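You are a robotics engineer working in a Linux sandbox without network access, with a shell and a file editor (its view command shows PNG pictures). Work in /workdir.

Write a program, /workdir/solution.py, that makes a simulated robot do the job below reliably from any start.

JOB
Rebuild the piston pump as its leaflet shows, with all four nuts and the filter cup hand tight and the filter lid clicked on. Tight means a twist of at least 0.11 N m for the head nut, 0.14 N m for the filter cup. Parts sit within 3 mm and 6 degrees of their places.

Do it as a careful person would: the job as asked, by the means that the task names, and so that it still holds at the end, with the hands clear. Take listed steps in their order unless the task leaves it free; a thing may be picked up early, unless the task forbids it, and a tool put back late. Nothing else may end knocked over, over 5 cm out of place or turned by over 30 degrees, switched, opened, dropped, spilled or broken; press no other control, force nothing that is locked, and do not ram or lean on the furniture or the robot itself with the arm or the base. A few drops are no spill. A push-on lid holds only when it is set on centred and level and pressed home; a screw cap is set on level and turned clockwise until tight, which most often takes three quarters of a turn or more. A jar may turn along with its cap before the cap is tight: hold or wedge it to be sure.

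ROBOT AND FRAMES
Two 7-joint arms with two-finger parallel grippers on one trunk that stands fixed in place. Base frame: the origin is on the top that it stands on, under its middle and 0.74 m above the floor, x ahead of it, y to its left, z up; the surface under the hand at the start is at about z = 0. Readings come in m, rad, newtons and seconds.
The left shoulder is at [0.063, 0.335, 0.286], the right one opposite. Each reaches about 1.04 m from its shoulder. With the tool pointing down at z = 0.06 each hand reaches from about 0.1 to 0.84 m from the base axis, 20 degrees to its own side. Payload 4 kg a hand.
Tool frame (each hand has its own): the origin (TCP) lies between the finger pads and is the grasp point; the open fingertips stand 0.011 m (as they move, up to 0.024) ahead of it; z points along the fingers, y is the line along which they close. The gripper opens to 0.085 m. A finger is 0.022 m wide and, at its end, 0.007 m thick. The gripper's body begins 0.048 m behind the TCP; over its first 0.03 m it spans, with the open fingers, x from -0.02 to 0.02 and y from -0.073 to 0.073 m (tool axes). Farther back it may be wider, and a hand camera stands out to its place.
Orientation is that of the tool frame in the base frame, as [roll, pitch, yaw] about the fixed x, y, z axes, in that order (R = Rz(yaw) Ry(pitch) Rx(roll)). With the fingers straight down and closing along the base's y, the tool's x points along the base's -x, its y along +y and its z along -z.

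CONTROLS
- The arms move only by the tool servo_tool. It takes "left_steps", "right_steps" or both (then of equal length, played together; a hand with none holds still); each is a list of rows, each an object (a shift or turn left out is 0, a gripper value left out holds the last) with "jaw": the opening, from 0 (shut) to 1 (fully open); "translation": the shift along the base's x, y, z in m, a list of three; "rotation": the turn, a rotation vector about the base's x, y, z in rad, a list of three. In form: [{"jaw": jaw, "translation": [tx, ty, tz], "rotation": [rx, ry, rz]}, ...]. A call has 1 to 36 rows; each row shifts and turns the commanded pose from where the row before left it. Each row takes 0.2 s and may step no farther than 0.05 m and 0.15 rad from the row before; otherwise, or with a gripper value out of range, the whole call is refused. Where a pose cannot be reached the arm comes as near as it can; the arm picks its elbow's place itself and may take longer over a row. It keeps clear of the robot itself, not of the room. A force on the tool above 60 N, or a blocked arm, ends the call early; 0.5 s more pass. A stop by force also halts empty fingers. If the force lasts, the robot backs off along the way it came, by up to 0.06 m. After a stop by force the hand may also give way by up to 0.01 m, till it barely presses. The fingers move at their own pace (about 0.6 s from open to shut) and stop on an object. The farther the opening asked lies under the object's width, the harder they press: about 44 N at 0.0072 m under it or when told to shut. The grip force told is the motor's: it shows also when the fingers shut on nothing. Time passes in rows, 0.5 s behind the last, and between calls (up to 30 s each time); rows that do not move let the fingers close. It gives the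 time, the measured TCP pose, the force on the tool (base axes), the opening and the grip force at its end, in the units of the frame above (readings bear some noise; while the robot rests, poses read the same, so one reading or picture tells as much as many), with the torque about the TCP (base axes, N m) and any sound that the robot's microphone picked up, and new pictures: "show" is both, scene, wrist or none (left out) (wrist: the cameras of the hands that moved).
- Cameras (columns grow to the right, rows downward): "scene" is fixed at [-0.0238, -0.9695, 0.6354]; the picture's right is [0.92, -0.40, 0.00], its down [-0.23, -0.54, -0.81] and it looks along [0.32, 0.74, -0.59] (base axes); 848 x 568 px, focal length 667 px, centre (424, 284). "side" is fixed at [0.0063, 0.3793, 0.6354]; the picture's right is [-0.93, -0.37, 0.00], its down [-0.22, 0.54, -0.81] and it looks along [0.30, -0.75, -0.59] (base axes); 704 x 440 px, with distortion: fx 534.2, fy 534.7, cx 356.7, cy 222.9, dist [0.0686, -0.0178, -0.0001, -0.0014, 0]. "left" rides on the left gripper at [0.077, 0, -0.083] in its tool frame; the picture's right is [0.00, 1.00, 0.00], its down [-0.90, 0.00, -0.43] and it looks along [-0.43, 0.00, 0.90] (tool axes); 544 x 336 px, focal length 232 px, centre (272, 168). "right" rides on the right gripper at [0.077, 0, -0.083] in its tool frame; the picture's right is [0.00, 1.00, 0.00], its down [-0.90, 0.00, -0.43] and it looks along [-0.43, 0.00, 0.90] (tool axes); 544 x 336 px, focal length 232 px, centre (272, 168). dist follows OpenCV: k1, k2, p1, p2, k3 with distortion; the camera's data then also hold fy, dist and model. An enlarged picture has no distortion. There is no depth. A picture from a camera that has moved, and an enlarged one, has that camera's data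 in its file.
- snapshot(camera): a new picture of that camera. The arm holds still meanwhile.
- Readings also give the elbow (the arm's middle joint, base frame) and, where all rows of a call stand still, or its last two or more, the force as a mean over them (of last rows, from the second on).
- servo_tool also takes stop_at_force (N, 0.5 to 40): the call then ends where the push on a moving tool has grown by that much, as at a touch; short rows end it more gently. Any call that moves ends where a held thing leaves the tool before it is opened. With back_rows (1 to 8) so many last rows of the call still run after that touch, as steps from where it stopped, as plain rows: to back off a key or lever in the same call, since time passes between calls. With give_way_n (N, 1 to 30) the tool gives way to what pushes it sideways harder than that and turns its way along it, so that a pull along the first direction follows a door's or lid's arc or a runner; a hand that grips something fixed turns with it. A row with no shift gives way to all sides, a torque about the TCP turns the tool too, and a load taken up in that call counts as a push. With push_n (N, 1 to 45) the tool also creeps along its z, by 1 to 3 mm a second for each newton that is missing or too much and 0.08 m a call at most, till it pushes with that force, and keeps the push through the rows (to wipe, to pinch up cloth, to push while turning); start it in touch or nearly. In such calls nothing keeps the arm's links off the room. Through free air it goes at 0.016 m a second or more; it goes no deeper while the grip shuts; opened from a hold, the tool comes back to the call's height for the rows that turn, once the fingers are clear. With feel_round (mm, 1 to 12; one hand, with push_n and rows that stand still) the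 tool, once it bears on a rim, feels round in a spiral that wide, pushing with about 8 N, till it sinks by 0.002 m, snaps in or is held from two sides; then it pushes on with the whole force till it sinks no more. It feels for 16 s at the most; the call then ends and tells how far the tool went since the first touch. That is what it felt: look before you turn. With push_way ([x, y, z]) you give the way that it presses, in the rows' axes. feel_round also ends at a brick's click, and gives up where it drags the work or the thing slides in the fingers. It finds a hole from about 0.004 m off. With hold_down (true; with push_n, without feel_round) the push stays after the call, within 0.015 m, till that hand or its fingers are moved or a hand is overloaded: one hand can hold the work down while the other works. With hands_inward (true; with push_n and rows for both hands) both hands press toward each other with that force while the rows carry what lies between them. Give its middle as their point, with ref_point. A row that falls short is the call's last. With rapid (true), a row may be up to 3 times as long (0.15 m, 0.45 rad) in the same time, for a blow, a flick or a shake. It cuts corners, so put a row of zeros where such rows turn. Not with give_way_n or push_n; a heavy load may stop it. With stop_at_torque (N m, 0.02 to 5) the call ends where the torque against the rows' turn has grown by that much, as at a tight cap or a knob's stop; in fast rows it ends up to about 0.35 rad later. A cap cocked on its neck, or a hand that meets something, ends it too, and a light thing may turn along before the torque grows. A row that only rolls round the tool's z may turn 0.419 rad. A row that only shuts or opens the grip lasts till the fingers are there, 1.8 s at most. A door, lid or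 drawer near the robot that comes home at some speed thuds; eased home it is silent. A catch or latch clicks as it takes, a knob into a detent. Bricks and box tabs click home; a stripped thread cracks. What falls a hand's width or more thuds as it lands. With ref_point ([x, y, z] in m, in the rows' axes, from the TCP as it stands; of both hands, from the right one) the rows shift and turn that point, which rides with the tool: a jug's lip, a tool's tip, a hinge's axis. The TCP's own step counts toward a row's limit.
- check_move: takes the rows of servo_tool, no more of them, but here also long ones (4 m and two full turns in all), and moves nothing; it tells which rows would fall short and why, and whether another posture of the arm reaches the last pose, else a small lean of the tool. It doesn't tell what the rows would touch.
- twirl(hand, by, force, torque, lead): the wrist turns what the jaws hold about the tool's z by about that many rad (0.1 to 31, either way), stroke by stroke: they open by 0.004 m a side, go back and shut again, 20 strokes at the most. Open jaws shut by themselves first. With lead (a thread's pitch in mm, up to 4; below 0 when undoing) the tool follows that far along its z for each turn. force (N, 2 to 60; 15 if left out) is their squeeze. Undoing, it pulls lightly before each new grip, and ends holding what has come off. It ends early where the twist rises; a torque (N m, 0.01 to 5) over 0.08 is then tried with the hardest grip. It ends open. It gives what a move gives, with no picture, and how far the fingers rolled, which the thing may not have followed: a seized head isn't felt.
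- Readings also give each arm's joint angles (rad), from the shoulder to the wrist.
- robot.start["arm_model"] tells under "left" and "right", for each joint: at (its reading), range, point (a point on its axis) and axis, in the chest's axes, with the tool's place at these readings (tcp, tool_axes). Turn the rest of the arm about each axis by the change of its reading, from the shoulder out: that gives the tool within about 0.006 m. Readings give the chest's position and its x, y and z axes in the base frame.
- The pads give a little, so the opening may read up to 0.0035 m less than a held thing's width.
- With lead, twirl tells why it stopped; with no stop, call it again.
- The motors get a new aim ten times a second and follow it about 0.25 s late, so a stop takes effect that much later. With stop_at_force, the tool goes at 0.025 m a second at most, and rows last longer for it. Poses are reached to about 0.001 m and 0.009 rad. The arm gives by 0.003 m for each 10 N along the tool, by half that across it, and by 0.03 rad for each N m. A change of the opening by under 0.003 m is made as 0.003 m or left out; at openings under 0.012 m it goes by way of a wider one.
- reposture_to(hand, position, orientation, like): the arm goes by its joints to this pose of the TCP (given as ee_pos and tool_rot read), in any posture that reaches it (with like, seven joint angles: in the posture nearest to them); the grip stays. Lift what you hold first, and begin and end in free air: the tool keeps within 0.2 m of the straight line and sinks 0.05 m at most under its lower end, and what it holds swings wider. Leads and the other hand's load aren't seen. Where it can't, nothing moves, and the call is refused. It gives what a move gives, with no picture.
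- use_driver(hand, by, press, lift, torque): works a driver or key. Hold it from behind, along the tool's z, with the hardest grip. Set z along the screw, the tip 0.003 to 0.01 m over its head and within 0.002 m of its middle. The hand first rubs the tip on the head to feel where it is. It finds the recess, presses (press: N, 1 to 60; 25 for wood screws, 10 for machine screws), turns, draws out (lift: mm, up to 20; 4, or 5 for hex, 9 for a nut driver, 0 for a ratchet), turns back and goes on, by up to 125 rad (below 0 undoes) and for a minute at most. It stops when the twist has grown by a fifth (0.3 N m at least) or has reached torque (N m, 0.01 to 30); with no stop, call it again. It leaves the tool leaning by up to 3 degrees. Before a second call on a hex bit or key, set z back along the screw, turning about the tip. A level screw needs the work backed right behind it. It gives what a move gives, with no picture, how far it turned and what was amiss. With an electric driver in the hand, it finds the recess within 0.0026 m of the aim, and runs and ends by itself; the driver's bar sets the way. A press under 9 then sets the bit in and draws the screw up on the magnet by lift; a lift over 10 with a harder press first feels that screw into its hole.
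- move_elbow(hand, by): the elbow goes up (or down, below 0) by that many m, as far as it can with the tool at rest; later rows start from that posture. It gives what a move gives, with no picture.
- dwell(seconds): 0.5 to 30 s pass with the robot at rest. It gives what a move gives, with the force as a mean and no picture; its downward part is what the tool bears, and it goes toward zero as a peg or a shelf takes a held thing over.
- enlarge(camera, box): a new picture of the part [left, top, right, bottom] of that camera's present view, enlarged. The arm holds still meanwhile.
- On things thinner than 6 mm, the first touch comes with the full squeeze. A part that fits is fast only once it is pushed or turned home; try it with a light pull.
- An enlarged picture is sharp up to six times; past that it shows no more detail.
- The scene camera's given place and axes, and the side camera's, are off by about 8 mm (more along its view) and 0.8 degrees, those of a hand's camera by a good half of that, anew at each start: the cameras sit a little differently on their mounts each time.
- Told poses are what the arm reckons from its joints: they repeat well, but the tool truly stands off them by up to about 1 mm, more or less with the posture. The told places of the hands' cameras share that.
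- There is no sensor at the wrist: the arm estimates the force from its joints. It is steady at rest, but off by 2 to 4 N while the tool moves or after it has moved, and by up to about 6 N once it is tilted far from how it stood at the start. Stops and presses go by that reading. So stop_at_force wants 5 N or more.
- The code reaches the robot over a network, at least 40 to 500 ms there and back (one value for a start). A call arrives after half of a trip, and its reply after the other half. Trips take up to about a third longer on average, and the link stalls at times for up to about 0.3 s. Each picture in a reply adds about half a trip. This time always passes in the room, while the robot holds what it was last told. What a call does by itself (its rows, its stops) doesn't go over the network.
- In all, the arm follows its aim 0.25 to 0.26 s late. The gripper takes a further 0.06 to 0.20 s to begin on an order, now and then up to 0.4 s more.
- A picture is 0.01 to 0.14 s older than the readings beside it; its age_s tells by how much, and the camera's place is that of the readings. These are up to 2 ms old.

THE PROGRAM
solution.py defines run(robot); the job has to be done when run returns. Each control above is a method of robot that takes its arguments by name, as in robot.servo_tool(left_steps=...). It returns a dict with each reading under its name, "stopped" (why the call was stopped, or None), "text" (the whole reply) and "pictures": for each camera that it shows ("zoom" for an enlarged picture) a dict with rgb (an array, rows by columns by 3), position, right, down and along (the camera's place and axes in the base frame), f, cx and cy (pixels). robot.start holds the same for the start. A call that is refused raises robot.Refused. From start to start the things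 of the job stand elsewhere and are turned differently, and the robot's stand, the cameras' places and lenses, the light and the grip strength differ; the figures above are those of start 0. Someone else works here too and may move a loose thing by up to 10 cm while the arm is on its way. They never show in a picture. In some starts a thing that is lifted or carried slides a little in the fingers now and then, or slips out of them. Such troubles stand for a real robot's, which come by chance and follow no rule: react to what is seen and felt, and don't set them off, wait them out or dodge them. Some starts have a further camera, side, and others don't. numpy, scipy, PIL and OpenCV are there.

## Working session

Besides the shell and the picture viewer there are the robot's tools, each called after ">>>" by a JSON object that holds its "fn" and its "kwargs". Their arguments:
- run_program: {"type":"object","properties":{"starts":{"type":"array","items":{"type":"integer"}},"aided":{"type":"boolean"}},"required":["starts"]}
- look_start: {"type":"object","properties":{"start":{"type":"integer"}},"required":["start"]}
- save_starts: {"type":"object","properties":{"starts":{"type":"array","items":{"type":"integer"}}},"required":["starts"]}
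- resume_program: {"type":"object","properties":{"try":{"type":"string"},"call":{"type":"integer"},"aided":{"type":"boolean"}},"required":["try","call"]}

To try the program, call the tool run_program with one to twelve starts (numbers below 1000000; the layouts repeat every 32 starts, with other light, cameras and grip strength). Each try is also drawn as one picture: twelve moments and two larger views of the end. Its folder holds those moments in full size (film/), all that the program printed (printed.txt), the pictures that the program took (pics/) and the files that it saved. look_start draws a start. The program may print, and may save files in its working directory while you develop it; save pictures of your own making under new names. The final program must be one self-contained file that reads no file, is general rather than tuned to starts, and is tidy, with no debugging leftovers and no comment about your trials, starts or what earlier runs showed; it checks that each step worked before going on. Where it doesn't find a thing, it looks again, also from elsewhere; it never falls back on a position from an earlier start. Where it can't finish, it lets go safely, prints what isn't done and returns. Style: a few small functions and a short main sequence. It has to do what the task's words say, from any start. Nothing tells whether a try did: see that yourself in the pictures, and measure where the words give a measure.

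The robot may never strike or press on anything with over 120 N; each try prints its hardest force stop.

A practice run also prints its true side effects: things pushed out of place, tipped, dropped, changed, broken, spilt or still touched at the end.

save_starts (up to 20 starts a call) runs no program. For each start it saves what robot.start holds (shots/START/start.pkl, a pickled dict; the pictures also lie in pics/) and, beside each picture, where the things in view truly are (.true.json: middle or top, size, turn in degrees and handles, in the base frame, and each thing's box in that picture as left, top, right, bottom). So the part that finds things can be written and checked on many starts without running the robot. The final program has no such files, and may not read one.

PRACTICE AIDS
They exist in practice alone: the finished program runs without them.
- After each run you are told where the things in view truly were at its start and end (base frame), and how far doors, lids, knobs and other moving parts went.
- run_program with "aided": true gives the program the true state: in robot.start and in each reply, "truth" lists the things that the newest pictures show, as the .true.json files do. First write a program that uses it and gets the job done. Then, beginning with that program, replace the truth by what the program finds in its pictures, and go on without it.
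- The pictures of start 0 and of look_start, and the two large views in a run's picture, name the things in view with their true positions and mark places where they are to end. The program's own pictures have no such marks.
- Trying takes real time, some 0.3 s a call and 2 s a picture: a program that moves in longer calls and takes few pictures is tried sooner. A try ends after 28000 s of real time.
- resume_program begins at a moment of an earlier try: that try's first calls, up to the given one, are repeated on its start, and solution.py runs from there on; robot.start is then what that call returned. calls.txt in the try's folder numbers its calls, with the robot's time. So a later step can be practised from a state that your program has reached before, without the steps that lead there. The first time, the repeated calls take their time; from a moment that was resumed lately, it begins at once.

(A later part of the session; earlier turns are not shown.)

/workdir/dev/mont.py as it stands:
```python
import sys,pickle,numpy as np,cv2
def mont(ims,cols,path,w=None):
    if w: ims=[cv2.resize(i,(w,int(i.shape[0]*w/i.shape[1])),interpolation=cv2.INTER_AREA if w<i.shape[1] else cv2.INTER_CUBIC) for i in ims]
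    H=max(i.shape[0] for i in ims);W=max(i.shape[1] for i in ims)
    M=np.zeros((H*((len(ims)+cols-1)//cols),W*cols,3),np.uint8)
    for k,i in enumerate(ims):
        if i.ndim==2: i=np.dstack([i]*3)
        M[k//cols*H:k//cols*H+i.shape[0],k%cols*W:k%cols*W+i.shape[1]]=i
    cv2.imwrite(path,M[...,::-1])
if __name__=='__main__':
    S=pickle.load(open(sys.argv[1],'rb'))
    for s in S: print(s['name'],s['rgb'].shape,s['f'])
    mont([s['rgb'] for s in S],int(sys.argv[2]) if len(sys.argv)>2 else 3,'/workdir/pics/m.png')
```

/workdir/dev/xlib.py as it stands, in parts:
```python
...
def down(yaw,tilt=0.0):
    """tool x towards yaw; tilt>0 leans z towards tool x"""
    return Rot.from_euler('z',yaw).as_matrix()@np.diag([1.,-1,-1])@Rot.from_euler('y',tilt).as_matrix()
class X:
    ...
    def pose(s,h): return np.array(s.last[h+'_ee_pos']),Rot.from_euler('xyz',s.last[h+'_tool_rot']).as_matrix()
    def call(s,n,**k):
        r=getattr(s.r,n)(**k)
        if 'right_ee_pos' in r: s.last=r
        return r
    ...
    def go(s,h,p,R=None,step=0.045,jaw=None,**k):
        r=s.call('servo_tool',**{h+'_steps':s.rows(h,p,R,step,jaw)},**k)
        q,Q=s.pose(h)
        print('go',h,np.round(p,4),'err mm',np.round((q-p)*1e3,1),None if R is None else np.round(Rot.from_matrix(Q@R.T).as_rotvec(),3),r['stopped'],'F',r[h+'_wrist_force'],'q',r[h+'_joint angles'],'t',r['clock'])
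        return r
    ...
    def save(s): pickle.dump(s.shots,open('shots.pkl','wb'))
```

>>> {"fn": "run_program", "kwargs": {"starts": [11], "aided": true}}

```text
start 11: the program ran to its end; ended at 40 s after 39 calls; force stops 0; side effects: none; picture: runs/007_start11/film.png
truly, at the start (base frame, m): finned cylinder middle [0.404, -0.096, 0.022], turned 71.0 degrees; piston middle [0.301, 0.123, 0.033], turned -7.0 degrees; valve plate middle [0.218, 0.088, 0.016], turned -61.0 degrees; disc valve middle [0.117, -0.208, 0.008], turned -170.0 degrees; disc valve middle [0.098, -0.034, 0.008], turned 159.0 degrees; cylinder head middle [0.185, -0.117, 0.018], turned -90.0 degrees; pleated filter middle [0.255, -0.365, 0.013], turned 50.0 degrees; head nut middle [0.417, -0.28, 0.008], turned 120.0 degrees; head nut middle [0.111, -0.161, 0.008], turned -93.0 degrees; head nut middle [0.145, -0.045, 0.008], turned 15.0 degrees; head nut middle [0.187, -0.384, 0.008], turned 150.0 degrees; filter cup middle [0.347, -0.219, 0.015], turned -83.0 degrees; filter lid middle [0.369, -0.335, 0.009], turned 179.0 degrees; pump leaflet middle [0.564, -0.055, 0.133], turned -90.0 degrees; light switch rocker middle [0.686, -0.25, 0.453], turned to 7.0 degrees (shut -7.0, open 7.0); pump crankcase middle [0.288, -0.055, 0.067], turned -90.0 degrees
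truly, at the end (base frame, m): finned cylinder middle [0.404, -0.096, 0.022], turned 71.0 degrees; piston middle [0.301, 0.123, 0.033], turned -7.0 degrees; valve plate middle [0.218, 0.088, 0.016], turned -61.0 degrees; disc valve middle [0.117, -0.208, 0.008], turned -170.0 degrees; disc valve middle [0.098, -0.034, 0.008], turned 159.0 degrees; cylinder head middle [0.185, -0.117, 0.018], turned -90.0 degrees; pleated filter middle [0.255, -0.365, 0.013], turned 50.0 degrees; head nut middle [0.417, -0.28, 0.008], turned 120.0 degrees; head nut middle [0.111, -0.161, 0.008], turned -93.0 degrees; head nut middle [0.145, -0.045, 0.008], turned 15.0 degrees; head nut middle [0.187, -0.384, 0.008], turned 150.0 degrees; filter cup middle [0.347, -0.219, 0.015], turned -83.0 degrees; filter lid middle [0.369, -0.335, 0.009], turned 179.0 degrees; pegged nut block middle [0.205, -0.245, 0.009], turned -90.0 degrees; pump leaflet middle [0.564, -0.055, 0.133], turned -90.0 degrees; light switch rocker middle [0.686, -0.25, 0.453], turned to 7.0 degrees (shut -7.0, open 7.0)
truly, parts that move: light switch rocker turns from -7 (shut) to 7 (open) degrees: 7 at the start, 7 to 7 on the way, 7 at the end
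7.0, 'shut_open': [-7.0, 7.0]}], 'pictures': {}}
{'stopped': None, 'text': 'every row is in reach', 'every row is in reach': '', 'truth': [{'name': 'finned cylinder', 'centre': [0.404, -0.096, 0.022], 'size': [0.078, 0.056, 0.044], 'yaw': 71.0, 'tilt': 0, 'foot_top_z': [0.0, 0.044]}, {'name': 'piston', 'centre': [0.301, 0.123, 0.033], 'size': [0.038, 0.038, 0.066], 'yaw': -7.0, 'tilt': 0, 'foot_top_z': [0.0, 0.066]}, {'name': 'valve plate', 'centre': [0.218, 0.088, 0.016], 'size': [0.078, 0.056, 0.008], 'yaw': -61.0, 'tilt': 0, 'foot_top_z': [0.012, 0.02]}, {'name': 'disc valve', 'centre': [0.117, -0.208, 0.008], 'size': [0.015, 0.015, 0.016], 'yaw': -170.0, 'tilt': 0, 'foot_top_z': [0.0, 0.017]}, {'name': 'disc valve', 'centre': [0.098, -0.034, 0.008], 'size': [0.015, 0.015, 0.016], 'yaw': 159.0, 'tilt': 0, 'foot_top_z': [0.0, 0.017]}, {'name': 'cylinder head', 'centre': [0.185, -0.117, 0.018], 'size': [0.078, 0.056, 0.035], 'yaw': -90.0, 'tilt': 0, 'foot_top_z': [0.0, 0.035]}, {'name': 'pleated filter', 'centre': [0.255, -0.365, 0.013], 'size': [0.042, 0.042, 0.026], 'yaw': 50.0, 'tilt': 0, 'foot_top_z': [0.0, 0.026]}, {'name': 'head nut', 'centre': [0.417, -0.28, 0.008], 'size': [0.015, 0.015, 0.016], 'yaw': 120.0, 'tilt': 0, 'foot_top_z': [0.0, 0.016]}, {'name': 'head nut', 'centre': [0.111, -0.161, 0.008], 'size': [0.015, 0.015, 0.016], 'yaw': -93.0, 'tilt': 0, 'foot_top_z': [0.0, 0.016]}, {'name': 'head nut', 'centre': [0.145, -0.045, 0.008], 'size': [0.015, 0.015, 0.016], 'yaw': 15.0, 'tilt': 0, 'foot_top_z': [0.0, 0.016]}, {'name': 'head nut', 'centre': [0.187, -0.384, 0.008], 'size': [0.015, 0.015, 0.016], 'yaw': 150.0, 'tilt': 0, 'foot_top_z': [0.0, 0.016]}, {'name': 'filter cup', 'centre': [0.347, -0.219, 0.015], 'size': [0.05, 0.05, 0.03], 'yaw': -83.0, 'tilt':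 0, 'foot_top_z': [0.0, 0.03]}, {'name': 'filter lid', 'centre': [0.369, -0.335, 0.009], 'size': [0.057, 0.057, 0.018], 'yaw': 179.0, 'tilt': 0, 'foot_top_z': [0.0, 0.018]}, {'name': 'pegged nut block', 'centre': [0.205, -0.245, 0.009], 'size': [0.15, 0.104, 0.018], 'yaw': -90.0, 'tilt': 0, 'foot_top_z': [0.0, 0.018]}, {'name': 'pump leaflet', 'centre': [0.564, -0.055, 0.133], 'size': [0.42, 0.193, 0.265], 'yaw': -90.0, 'tilt': 0, 'foot_top_z': [0.0, 0.265]}, {'name': 'light switch rocker', 'centre': [0.686, -0.25, 0.453], 'handles': [[0.686, -0.25, 0.433]], 'moves': 'turns', 'axis': [0.0, -1.0, 0.0], 'pivot': [0.687, -0.25, 0.453], 'now': 7.0, 'shut_open': [-7.0, 7.0]}], 'pictures': {}}
```

```bash
cd /workdir; cut -c1-600 runs/007_start11/printed.txt | head -30; python3 - <<'E'
import pickle,sys
sys.path.insert(0,'dev')
from mont import mont
S=pickle.load(open('runs/007_start11/shots.pkl','rb'))
print([(s['name'],s['f']) for s in S])
mont([s['rgb'][:,120:728] for s in S],4,'pics/m.png',500)
E
```

```text
go left [0.3  0.2  0.55] err mm [ 4.6 -6.7 -7.2] None None F [-0.2, -0.1, 0.2] q [0.527, 0.003, 0.024, 1.086, -0.002, 2.054, 2.637] t 2.5
go right [ 0.4  -0.35  0.3 ] err mm [ 0.   0.9 -0.4] [-0.003 -0.002  0.002] None F [0.9, -0.3, -0.4] q [0.185, 0.091, 0.269, 1.791, -0.023, 1.26, -1.909] t 9.9
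[0, 0, 0] [0.3998, -0.3495, 0.2998] [-3.138, 0.0, -2.002] [0.8, -0.5, -0.3] [0.23, -0.03, 0.12] 11.0
[0, 0, 0] [0.3998, -0.3494, 0.2997] [-3.138, 0.0, -2.002] [0.9, -0.5, -0.4] [0.2, -0.02, 0.12] 12.2
[0, 0, 0] [0.3998, -0.3494, 0.2997] [-3.138, 0.0, -2.002] [0.8, -0.5, -0.4] [0.22, -0.03, 0.11] 13.2
[0.0003, 0, 0] [0.3998, -0.3494, 0.2997] [-3.138, 0.0, -2.002] [0.8, -0.6, -0.4] [0.22, -0.04, 0.11] 14.2
[0.0003, 0, 0] [0.3998, -0.3494, 0.2997] [-3.138, 0.0, -2.002] [0.8, -0.5, -0.3] [0.2, -0.01, 0.11] 15.3
[0.0003, 0, 0] [0.401, -0.3497, 0.2998] [-3.138, 0.0, -2.002] [0.6, -0.5, 0.5] [0.1, 0.11, 0.04] 16.3
[0.0003, 0, 0] [0.401, -0.3497, 0.2998] [-3.138, 0.0, -2.002] [0.5, -0.5, 0.5] [0.11, 0.09, 0.03] 17.3
[0.0003, 0, 0] [0.401, -0.3497, 0.2998] [-3.138, 0.0, -2.002] [0.6, -0.6, 0.5] [0.12, 0.1, 0.03] 18.3
[0.0003, 0, 0] [0.401, -0.3497, 0.2998] [-3.138, 0.0, -2.002] [0.5, -0.6, 0.5] [0.12, 0.1, 0.03] 19.3
[-0.001, 0, 0] [0.401, -0.3497, 0.2998] [-3.138, 0.0, -2.002] [0.6, -0.5, 0.5] [0.12, 0.1, 0.02] 20.4
[-0.001, 0, 0] [0.3991, -0.3495, 0.2998] [-3.136, 0.0, -2.002] [0.2, -0.1, -0.6] [0.17, 0.06, -0.01] 21.4
[-0.001, 0, 0] [0.3982, -0.3493, 0.2999] [-3.136, 0.0, -2.002] [-0.2, 0.4, -0.9] [0.2, 0.16, 0.02] 22.4
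[-0.001, 0, 0] [0.3973, -0.3499, 0.2997] [-3.136, 0.002, -2.002] [0.9, 0.5, -0.8] [0.1, 0.25, 0.11] 23.5
[0, 0.0005, 0] [0.3975, -0.3496, 0.2995] [-3.138, 0.0, -2.002] [0.8, 0.5, -0.8] [0.11, 0.23, 0.12] 24.5
[0, 0.0005, 0] [0.3978, -0.3483, 0.2997] [-3.136, 0.0, -2.002] [-0.2, -0.5, 0.5] [0.29, 0.16, 0.08] 25.5
[0, 0.0005, 0] [0.3978, -0.3485, 0.2996] [-3.138, 0.0, -2.002] [-0.2, -0.5, 0.5] [0.3, 0.14, 0.08] 26.6
[0, 0, 0] [0.3978, -0.3485, 0.2996] [-3.138, 0.0, -2.002] [-0.2, -0.5, 0.4] [0.29, 0.14, 0.09] 28.0
[0, 0, 0] [0.3978, -0.3485, 0.2996] [-3.138, 0.0, -2.002] [-0.1, -0.4, 0.5] [0.3, 0.13, 0.1] 29.4
[0, 0, 0] [0.3978, -0.3485, 0.2996] [-3.138, 0.0, -2.002] [-0.2, -0.4, 0.5] [0.28, 0.16, 0.09] 30.8
[0, 0, -0.02] [0.397, -0.3482, 0.2793] [3.141, 0.0, -2.002] [-0.8, 1.8, 0.7] [-0.14, 0.05, 0.2] 32.2
[0, 0, -0.02] [0.3972, -0.348, 0.2599] [3.141, 0.0, -2.002] [-0.9, 0.8, -0.6] [-0.01, -0.04, 0.02] 33.6
[0, 0, -0.02] [0.397, -0.3478, 0.2392] [3.141, 0.0, -2.002] [-0.7, -0.4, 0.5] [0.25, 0.08, 0.19] 35.0
[0, 0.0005, 0] [0.397, -0.3478, 0.2393] [3.141, 0.0, -2.002] [-0.6, -0.4, 0.5] [0.26, 0.08, 0.19] 36.4
[0, 0.0005, 0] [0.3972, -0.3471, 0.2399] [3.141, 0.0, -2.002] [-0.5, -0.5, -0.1] [0.22, 0.01, 0.12] 37.9
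[0, 0.0005, 0] [0.3972, -0.3472, 0.2399] [3.141, 0.0, -2.002] [-0.4, -0.5, -0.1] [0.21, 0.01, 0.12] 39.3
{'stopped': None, 'text': 'right hand would fall short: row 1, 2 (row 1: joint 4 at its end (1 is at the shoulder); short by 0.093 m and 0.0 rad; no clear posture reaches the last pose from here; it does with the tool turned by [-0.349, 0.401, 0.0] rad about the base axes)', 'right hand would fall short': 'row 1, 2 (row 1: joint 4 at its end (1 is at the shoulder); short by 0.093 m and 0.0 rad; no clear posture reaches the last pose from here; it does with the tool turned by [-0.349, 0.401, 0.0] rad about the base axes)', 'truth': [{'name': 'finned cylinder', 'centre': [0.404, -0.096, 0.022], 
{'stopped': None, 'text': 'every row is in reach', 'every row is in reach': '', 'truth': [{'name': 'finned cylinder', 'centre': [0.404, -0.096, 0.022], 'size': [0.078, 0.056, 0.044], 'yaw': 71.0, 'tilt': 0, 'foot_top_z': [0.0, 0.044]}, {'name': 'piston', 'centre': [0.301, 0.123, 0.033], 'size': [0.038, 0.038, 0.066], 'yaw': -7.0, 'tilt': 0, 'foot_top_z': [0.0, 0.066]}, {'name': 'valve plate', 'centre': [0.218, 0.088, 0.016], 'size': [0.078, 0.056, 0.008], 'yaw': -61.0, 'tilt': 0, 'foot_top_z': [0.012, 0.02]}, {'name': 'disc valve', 'centre': [0.117, -0.208, 0.008], 'size': [0.015, 0.015, 0.016
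[('finned cylinder', 3775.2), ('piston', 3505.5), ('valve plate', 3110.5), ('disc valve', 12442.2), ('cylinder head', 4089.8), ('pleated filter', 8030.9), ('head nut', 12269.4), ('filter cup', 6134.7), ('filter lid', 6221.1), ('pump crankcase', 2312.6)]
```

View /workdir/pics/m.png

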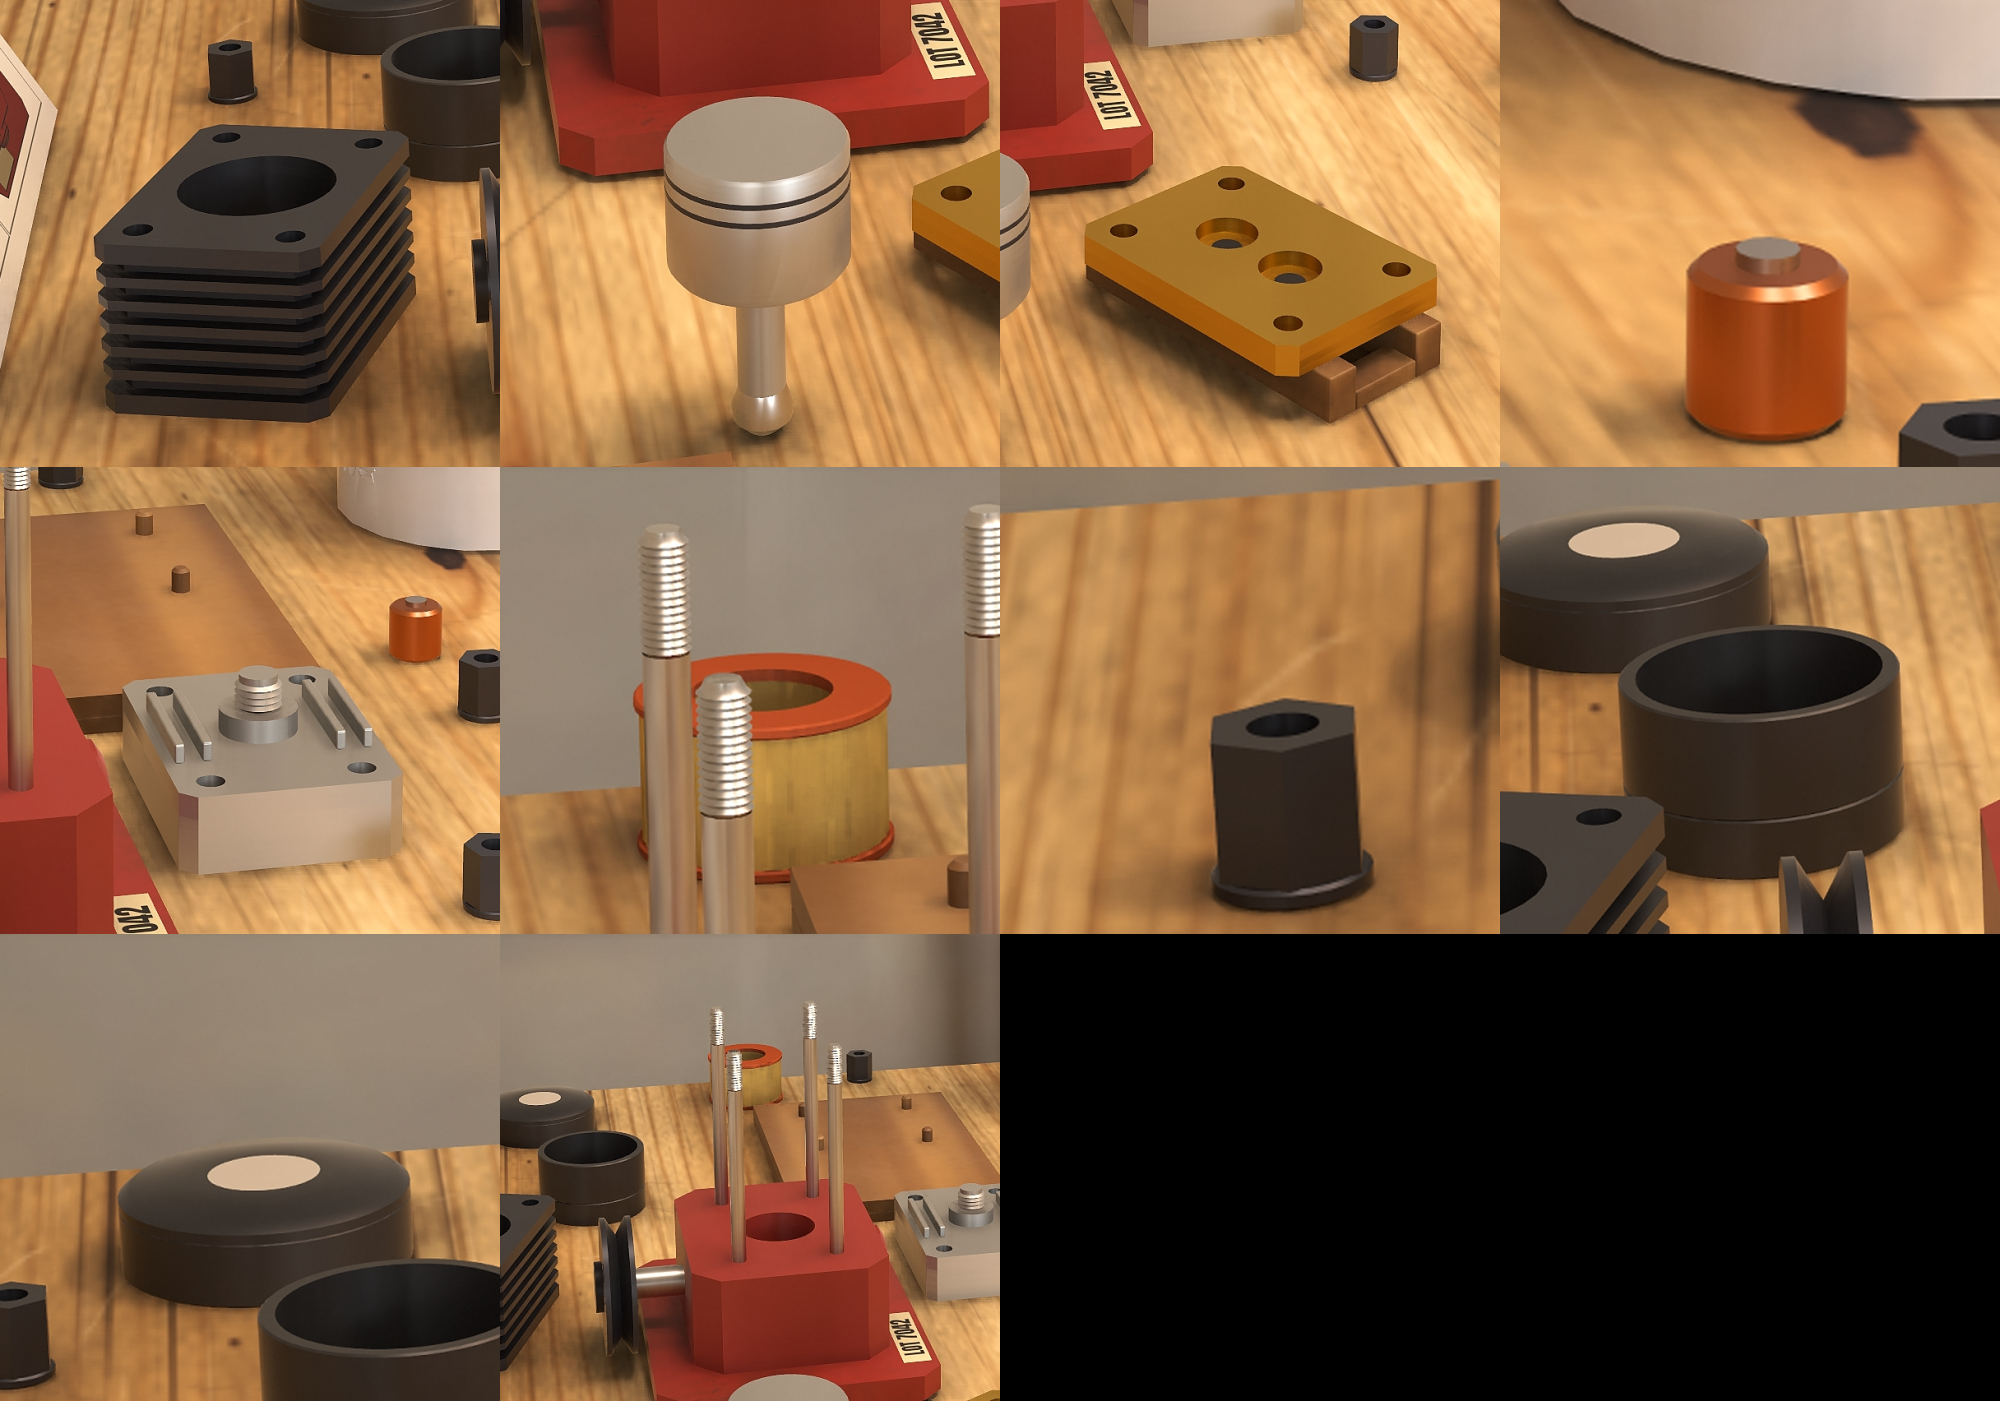

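```bash
cd /workdir; python3 - <<'E'
import pickle,numpy as np
from scipy.spatial.transform import Rotation as Rot
np.set_printoptions(suppress=True,precision=4,linewidth=200)
for s in range(0,32,2):
    d=pickle.load(open(f'shots/{s}/start.pkl','rb'));p=d['pictures']['right']
    R=Rot.from_euler('xyz',d['right_tool_rot']).as_matrix()
    print(s,R.T@(p['position']-d['right_ee_pos']),R.T@p['along'],p['f'],p['rgb'].shape,[k for k in p if k not in('position','right','down','along','f','cx','cy','age_s','rgb')],d['right_joint angles'][6],d['left_joint angles'][6],d['right_gripper_width'],np.round(d['right_tool_rot'],2))
import sys;sys.path.insert(0,'dev')
from mont import mont
mont([pickle.load(open(f'shots/{s}/start.pkl','rb'))['pictures']['right']['rgb'] for s in range(32)],6,'pics/m.jpg',330)
E
```

```text
0 [ 0.0774  0.0009 -0.0824] [-0.4311  0.0017  0.9023] 232.5 (336, 544, 3) [] -2.4 2.485 0.0851 [ 3.14  0.   -3.14]
2 [ 0.0775  0.001  -0.0824] [-0.4288 -0.0003  0.9034] 232.5 (336, 544, 3) [] -2.573 2.321 0.0852 [ 3.14  0.   -3.14]
4 [ 0.077   0.0009 -0.0826] [-0.4292  0.0017  0.9032] 232.5 (336, 544, 3) [] -2.398 2.349 0.0852 [-3.14  0.    3.14]
6 [ 0.0775 -0.0001 -0.0825] [-0.4307 -0.0014  0.9025] 232.5 (336, 544, 3) [] -2.494 2.396 0.0851 [ 3.14 -0.    3.14]
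8 [ 0.0771  0.0011 -0.0825] [-0.4294 -0.0002  0.9031] 232.5 (336, 544, 3) [] -2.368 2.412 0.0852 [3.14 0.   3.14]
10 [ 0.0761 -0.0008 -0.0826] [-0.4294  0.001   0.9032] 232.5 (336, 544, 3) [] -2.477 2.332 0.0851 [-3.14  0.   -3.14]
12 [ 0.0767  0.0012 -0.0826] [-0.4299  0.0009  0.9029] 232.5 (336, 544, 3) [] -2.398 2.468 0.0851 [-3.14  0.   -3.14]
14 [ 0.0775 -0.0007 -0.0824] [-0.4325 -0.002   0.9017] 232.5 (336, 544, 3) [] -2.52 2.442 0.0853 [3.14 0.   3.14]
16 [ 0.0759 -0.0002 -0.0828] [-0.4283  0.0005  0.9037] 232.5 (336, 544, 3) [] -2.569 2.466 0.0851 [-3.14  0.   -3.14]
18 [ 0.0761 -0.0008 -0.0827] [-0.4291  0.0005  0.9033] 232.5 (336, 544, 3) [] -2.637 2.48 0.085 [ 3.14  0.   -3.14]
20 [ 0.0775 -0.0011 -0.0825] [-0.4307  0.0009  0.9025] 232.5 (336, 544, 3) [] -2.594 2.393 0.085 [3.14 0.   3.14]
22 [ 0.0763 -0.0011 -0.0826] [-0.4284  0.0001  0.9036] 232.5 (336, 544, 3) [] -2.443 2.363 0.0851 [ 3.14  0.   -3.14]
24 [ 0.0774 -0.001  -0.0826] [-0.4298  0.0001  0.903 ] 232.5 (336, 544, 3) [] -2.388 2.436 0.0853 [-3.14  0.    3.14]
26 [ 0.0764  0.0008 -0.0826] [-0.4286  0.0022  0.9035] 232.5 (336, 544, 3) [] -2.611 2.232 0.0851 [3.14 0.   3.14]
28 [ 0.0776  0.0009 -0.0822] [-0.4294 -0.0005  0.9031] 232.5 (336, 544, 3) [] -1.552 2.45 0.0853 [-3.14 -0.    3.14]
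30 [ 0.0765  0.0012 -0.0824] [-0.4313 -0.0006  0.9022] 232.5 (336, 544, 3) [] -2.443 2.389 0.0851 [ 3.14  0.   -3.14]
```

View /workdir/pics/m.jpg

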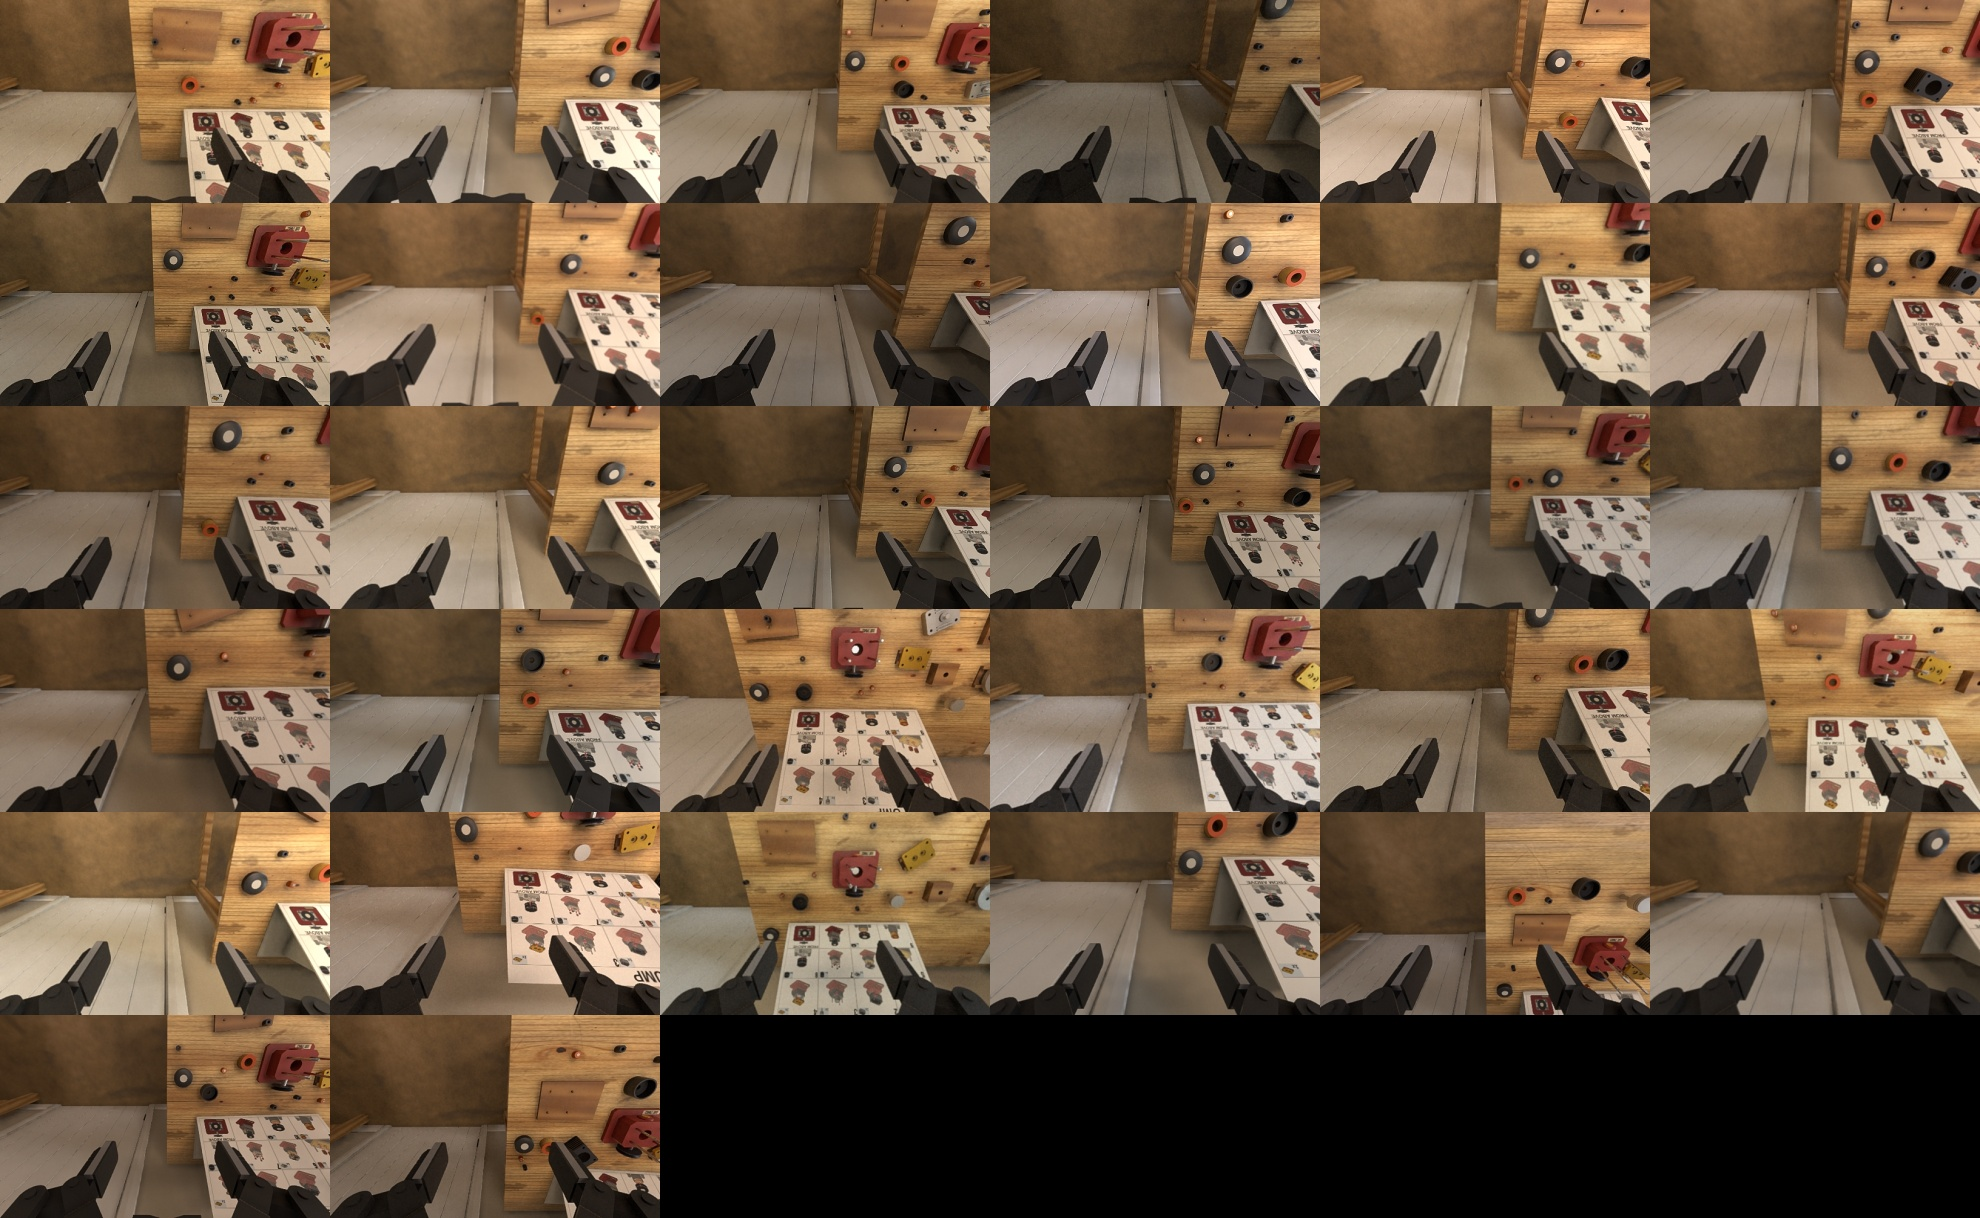

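```bash
cd /workdir; python3 - <<'E'
import pickle,numpy as np
from scipy.spatial.transform import Rotation as Rot
np.set_printoptions(suppress=True,precision=4,linewidth=200)
for s in pickle.load(open('runs/005_start15/shots.pkl','rb')):
    p,R=s['pose']; print(R.T@(s['position']-p),R.T@s['along'],R.T@s['right'])
E
cat > dev/e3.py <<'E'
SH=np.array([0.06,-0.333])
def polar(x,r,az,z,phi=0.0,tilt=0.0):
    """swing round the shoulder"""
    p,R=x.pose('right'); d=p[:2]-SH; a0=np.arctan2(d[1],d[0]); r0=np.hypot(*d)
    yaw0=np.arctan2(R[0,1],-R[1,1]); t0=np.arcsin(R[2,0]); ph0=(yaw0-a0+np.pi)%(2*np.pi)-np.pi
    A=np.array([r0,a0,p[2],ph0,t0]);B=np.array([r,az,z,phi,tilt])
    n=int(np.ceil(max(abs(az-a0)*max(r,r0)/0.035,abs(r-r0)/0.035,abs(z-p[2])/0.03,(abs(az+phi-a0-ph0)+abs(tilt-t0))/0.14,1)))
    rows=[]
    for k in range(1,n+1):
        c=A+(B-A)*k/n; q=np.array([*(SH+c[0]*np.array([np.cos(c[1]),np.sin(c[1])])),c[2]]); Q=down(c[1]+c[3],c[4])
        rows.append({'translation':(q-p).tolist(),'rotation':Rot.from_matrix(Q@R.T).as_rotvec().tolist()}); p,R=q,Q
    for i in range(0,n,36): r_=x.call('servo_tool',right_steps=rows[i:i+36])
    LOG.append(('polar',np.round(B,2),np.round((x.pose('right')[0]-p)*1e3,1),r_['stopped'],r_['right_joint angles'],r_['clock']))
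LOG=[]
def run(robot):
    global print
    print=lambda *a: LOG.append(a)
    x=X(robot); t0=time.time()
    p,R=x.pose('left'); x.go('left',[p[0]-0.06,p[1],0.38]); x.go('left',[0.33,0.62,0.40],down(np.pi-0.9+2*np.pi) if 0 else down(-2.4+0*np.pi) if 0 else down(2.2))
    p,R=x.pose('right'); x.go('right',[p[0]-0.02,p[1],0.38])
    for r,az,tilt in ((0.30,-95,0),(0.30,-45,0),(0.44,-40,0.15),(0.44,-5,0.25),(0.30,5,0),(0.44,28,0.25),(0.48,50,0.45),(0.48,75,0.3),(0.30,55,0),(0.27,100,0)):
        polar(x,r,np.radians(az),0.40,0,tilt)
        z=robot.enlarge(camera='right',box=[136,25,408,193])['pictures']['zoom']; x.shots.append(dict(z,name='survey',pose=x.pose('right')))
    x.save(); print(time.time()-t0)
    open('log.txt','w').write('\n'.join(' '.join(map(str,l)) for l in LOG))
E
cat dev/xlib.py dev/e3.py > solution.py
```

```text
[ 0.0778  0.0003 -0.082 ] [-0.4316 -0.0015  0.9021] [-0.0025  1.      0.0006]
[ 0.0774  0.0012 -0.0824] [-0.4313 -0.0006  0.9022] [-0.0019  1.     -0.0002]
[ 0.0763  0.0011 -0.0822] [-0.4303 -0.0022  0.9027] [-0.0034  0.9999  0.0007]
[ 0.076   0.0006 -0.0823] [-0.4299 -0.0002  0.9028] [-0.0009  1.     -0.0001]
[ 0.076  -0.0001 -0.0823] [-0.4306  0.0001  0.9025] [-0.0005  1.     -0.0003]
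[ 0.0753  0.0016 -0.0824] [-0.4302 -0.0003  0.9027] [-0.0011  1.     -0.0002]
[ 0.0765  0.0013 -0.0825] [-0.4296 -0.0019  0.9031] [-0.0007  1.      0.0017]
[ 0.0766  0.0006 -0.0825] [-0.4323  0.0009  0.9016] [-0.0024  1.0001 -0.0021]
[ 0.0771  0.0008 -0.0821] [-0.4303 -0.0005  0.9027] [-0.0006  0.9999  0.0003]
[ 0.0761 -0.0002 -0.0823] [-0.4316  0.0018  0.9021] [-0.001   1.0001 -0.0025]
[ 0.078   0.0002 -0.0822] [-0.4316 -0.0003  0.9021] [-0.0006  1.     -0.    ]
[ 0.0772  0.0012 -0.0826] [-0.4299 -0.003   0.9029] [-0.0029  0.9999  0.002 ]
```

>>> {"fn": "run_program", "kwargs": {"starts": [14,28,4]}}

```text
start 14: the program ran to its end; ended at 30 s after 23 calls; force stops 0; side effects: none; picture: runs/008_start14/film.png
truly, at the start (base frame, m): finned cylinder middle [0.145, 0.028, 0.022], turned 28.0 degrees; piston middle [0.225, 0.226, 0.033], turned -104.0 degrees; valve plate middle [0.338, 0.083, 0.016], turned -113.0 degrees; disc valve middle [0.33, -0.15, 0.008], turned -63.0 degrees; disc valve middle [0.186, -0.131, 0.008], turned 113.0 degrees; cylinder head middle [0.248, 0.132, 0.018], turned 94.0 degrees; pleated filter middle [0.424, -0.21, 0.013], turned -94.0 degrees; head nut middle [0.44, -0.267, 0.008], turned -109.0 degrees; head nut middle [0.395, -0.305, 0.008], turned -97.0 degrees; head nut middle [0.279, -0.292, 0.007], turned 88.0 degrees; head nut middle [0.408, -0.095, 0.008], turned -8.0 degrees; filter cup middle [-0.013, -0.243, 0.015], turned -105.0 degrees; filter lid middle [0.327, -0.321, 0.009], turned -54.0 degrees; pump leaflet middle [0.554, 0.048, 0.133], turned -92.0 degrees; pump crankcase middle [0.288, -0.055, 0.067], turned -90.0 degrees; short plate rest middle [0.338, 0.083, 0.006], turned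 -113.0 degrees
truly, at the end (base frame, m): finned cylinder middle [0.145, 0.028, 0.022], turned 28.0 degrees; piston middle [0.225, 0.226, 0.033], turned -104.0 degrees; valve plate middle [0.338, 0.083, 0.016], turned -113.0 degrees; disc valve middle [0.33, -0.15, 0.008], turned -63.0 degrees; disc valve middle [0.186, -0.131, 0.008], turned 113.0 degrees; cylinder head middle [0.248, 0.132, 0.018], turned 94.0 degrees; pleated filter middle [0.424, -0.21, 0.013], turned -94.0 degrees; head nut middle [0.44, -0.267, 0.008], turned -109.0 degrees; head nut middle [0.395, -0.305, 0.008], turned -97.0 degrees; head nut middle [0.279, -0.292, 0.007], turned 88.0 degrees; head nut middle [0.408, -0.095, 0.008], turned -8.0 degrees; filter cup middle [-0.013, -0.243, 0.015], turned -105.0 degrees; filter lid middle [0.327, -0.321, 0.009], turned -54.0 degrees; pressure plate middle [0.355, 0.388, 0.024], turned -104.0 degrees; spring bolt middle [0.248, 0.436, 0.018], turned -90.0 degrees; long plate rest middle [0.355, 0.46, 0.006], turned -90.0 degrees

start 28: the program ran to its end; ended at 32 s after 23 calls; force stops 0; side effects: none; picture: runs/008_start28/film.png
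truly, at the start (base frame, m): finned cylinder middle [0.233, -0.309, 0.022], turned -21.0 degrees; piston middle [0.104, -0.45, 0.033], turned -169.0 degrees; valve plate middle [0.358, -0.31, 0.016], turned -99.0 degrees; disc valve middle [0.412, -0.514, 0.008], turned 44.0 degrees; disc valve middle [0.441, -0.44, 0.008], turned 148.0 degrees; cylinder head middle [0.214, -0.185, 0.018], turned 31.0 degrees; pleated filter middle [0.097, -0.723, 0.013], turned -71.0 degrees; head nut middle [0.112, -0.638, 0.008], turned 26.0 degrees; head nut middle [0.379, -0.587, 0.008], turned -40.0 degrees; head nut middle [0.348, -0.71, 0.008], turned -73.0 degrees; head nut middle [0.347, -0.563, 0.008], turned 9.0 degrees; filter cup middle [0.08, -0.558, 0.015], turned -174.0 degrees; filter lid middle [0.457, -0.734, 0.009], turned 88.0 degrees; pegged nut block middle [0.205, -0.645, 0.009], turned -90.0 degrees; pressure plate middle [0.355, -0.012, 0.024], turned -104.0 degrees; piston block middle [0.345, -0.193, 0.016], turned -90.0 degrees
truly, at the end (base frame, m): finned cylinder middle [0.233, -0.309, 0.022], turned -21.0 degrees; piston middle [0.104, -0.45, 0.033], turned -169.0 degrees; valve plate middle [0.358, -0.31, 0.016], turned -99.0 degrees; disc valve middle [0.412, -0.514, 0.008], turned 44.0 degrees; disc valve middle [0.441, -0.44, 0.008], turned 148.0 degrees; cylinder head middle [0.214, -0.185, 0.018], turned 31.0 degrees; pleated filter middle [0.097, -0.723, 0.013], turned -71.0 degrees; head nut middle [0.112, -0.638, 0.008], turned 26.0 degrees; head nut middle [0.379, -0.587, 0.008], turned -40.0 degrees; head nut middle [0.348, -0.71, 0.008], turned -73.0 degrees; head nut middle [0.347, -0.563, 0.008], turned 9.0 degrees; filter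 cup middle [0.08, -0.558, 0.015], turned -174.0 degrees; filter lid middle [0.457, -0.734, 0.009], turned 88.0 degrees; clutch leaflet middle [0.564, 0.3, 0.133], turned -90.0 degrees; clutch spring middle [0.172, -0.052, 0.028], turned -90.0 degrees; clutch spring middle [0.172, -0.096, 0.028], turned -90.0 degrees

start 4: the program ran to its end; ended at 34 s after 23 calls; force stops 0; side effects: none; picture: runs/008_start4/film.png
truly, at the start (base frame, m): finned cylinder middle [0.192, -0.064, 0.022], turned -126.0 degrees; piston middle [0.377, 0.229, 0.033], turned -178.0 degrees; valve plate middle [0.351, 0.052, 0.016], turned -86.0 degrees; disc valve middle [0.435, -0.009, 0.008], turned 79.0 degrees; disc valve middle [0.393, -0.348, 0.008], turned -52.0 degrees; cylinder head middle [0.199, 0.092, 0.018], turned -12.0 degrees; pleated filter middle [0.554, -0.339, 0.013], turned -21.0 degrees; head nut middle [0.266, -0.196, 0.008], turned 151.0 degrees; head nut middle [0.221, -0.173, 0.008], turned -69.0 degrees; head nut middle [0.186, -0.157, 0.008], turned 66.0 degrees; head nut middle [0.446, -0.144, 0.008], turned -127.0 degrees; filter cup middle [0.4, -0.213, 0.015], turned -178.0 degrees; filter lid middle [0.388, -0.403, 0.009], turned -92.0 degrees; pump leaflet middle [0.596, -0.06, 0.133], turned -94.0 degrees; pump crankcase middle [0.338, -0.105, 0.067], turned -90.0 degrees; short plate rest middle [0.351, 0.052, 0.006], turned -86.0 degrees
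truly, at the end (base frame, m): finned cylinder middle [0.192, -0.064, 0.022], turned -126.0 degrees; piston middle [0.377, 0.229, 0.033], turned -178.0 degrees; valve plate middle [0.351, 0.052, 0.016], turned -86.0 degrees; disc valve middle [0.435, -0.009, 0.008], turned 79.0 degrees; disc valve middle [0.393, -0.348, 0.008], turned -52.0 degrees; cylinder head middle [0.199, 0.092, 0.018], turned -12.0 degrees; pleated filter middle [0.554, -0.339, 0.013], turned -21.0 degrees; head nut middle [0.266, -0.196, 0.008], turned 151.0 degrees; head nut middle [0.221, -0.173, 0.008], turned -69.0 degrees; head nut middle [0.186, -0.157, 0.008], turned 66.0 degrees; head nut middle [0.446, -0.144, 0.008], turned -127.0 degrees; filter cup middle [0.4, -0.213, 0.015], turned -178.0 degrees; filter lid middle [0.388, -0.403, 0.009], turned -92.0 degrees; spring bolt middle [0.298, 0.386, 0.018], turned -90.0 degrees; toothed steel ring middle [0.405, 0.48, 0.013], turned -83.0 degrees; spring bolt middle [0.298, 0.342, 0.018], turned -90.0 degrees
```

```bash
cd /workdir; ls -d runs/*; cat runs/*_start14/log.txt; tail -n 1 runs/*_start28/log.txt;  python3 dev/mont.py runs/*_start14/shots.pkl 4 >/dev/null
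```

```text
runs/002_start1
runs/004_start7
runs/005_start15
runs/006_start11
runs/007_start11
runs/008_start14
runs/008_start28
runs/008_start4
go left [ 0.3986 -0.0328  0.38  ] err mm [-0.2 -0.1 -0.3] None None F [-0.3, -0.9, 1.1] q [0.862, 0.445, 0.08, 1.049, -0.033, 1.646, 2.349] t 1.1
go left [0.33 0.62 0.4 ] err mm [  17.7 -174.9   -5.4] [-0.    -0.003  0.257] None F [0.3, -3.1, 0.8] q [-1.236, 0.89, -2.208, 1.569, 0.784, 2.051, 3.056] t 6.1
go right [ 0.3142 -0.5174  0.38  ] err mm [-0.6 -0.5  0.5] None None F [0.6, 1.5, -1.0] q [-0.38, -0.005, 0.262, 1.628, 0.0, 1.515, -2.499] t 7.2
polar [ 0.3  -1.66  0.4   0.    0.  ] [ 0.1  1.2 -0.2] None [-0.38, -0.148, 1.121, 1.618, 0.131, 1.587, -0.159] 10.3
polar [ 0.3  -0.79  0.4   0.    0.  ] [ 1.3 -0.2 -0.6] None [-0.037, -0.058, 0.707, 1.606, 0.047, 1.581, -0.042] 12.8
polar [ 0.44 -0.7   0.4   0.    0.15] [-0.6 -0.9 -0.1] None [-0.148, 0.222, 0.75, 1.37, -0.185, 1.463, 0.187] 14.7
polar [ 0.44 -0.09  0.4   0.    0.25] [-0.6  0.6  0.6] None [0.278, 0.112, 0.429, 1.48, -0.058, 1.309, 0.059] 17.2
polar [0.3  0.09 0.4  0.   0.  ] [-0.5 -0.2  0.3] None [0.386, -0.049, 0.297, 1.606, 0.012, 1.58, -0.002] 19.0
polar [0.44 0.49 0.4  0.   0.25] [ 0.8  1.3 -0.8] None [0.654, 0.115, 0.206, 1.47, -0.035, 1.312, 0.038] 21.1
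polar [0.48 0.87 0.4  0.   0.45] [-0.3 -1.1  0.1] None [0.852, 0.066, -0.009, 1.592, -0.007, 1.03, 0.017] 23.3
polar [0.48 1.31 0.4  0.   0.3 ] [-0.2 -0.   0.6] None [1.115, 0.182, -0.241, 1.407, 0.061, 1.26, -0.047] 25.4
polar [0.3  0.96 0.4  0.   0.  ] [ 0.5 -0.4 -0.1] None [0.85, -0.038, -0.084, 1.597, -0.01, 1.581, 0.019] 27.7
polar [0.27 1.75 0.4  0.   0.  ] [-0.5 -0.5  0. ] None [1.267, -0.115, -0.407, 1.656, -0.042, 1.588, 0.073] 30.2
29.3846621513366731.747589111328125
```

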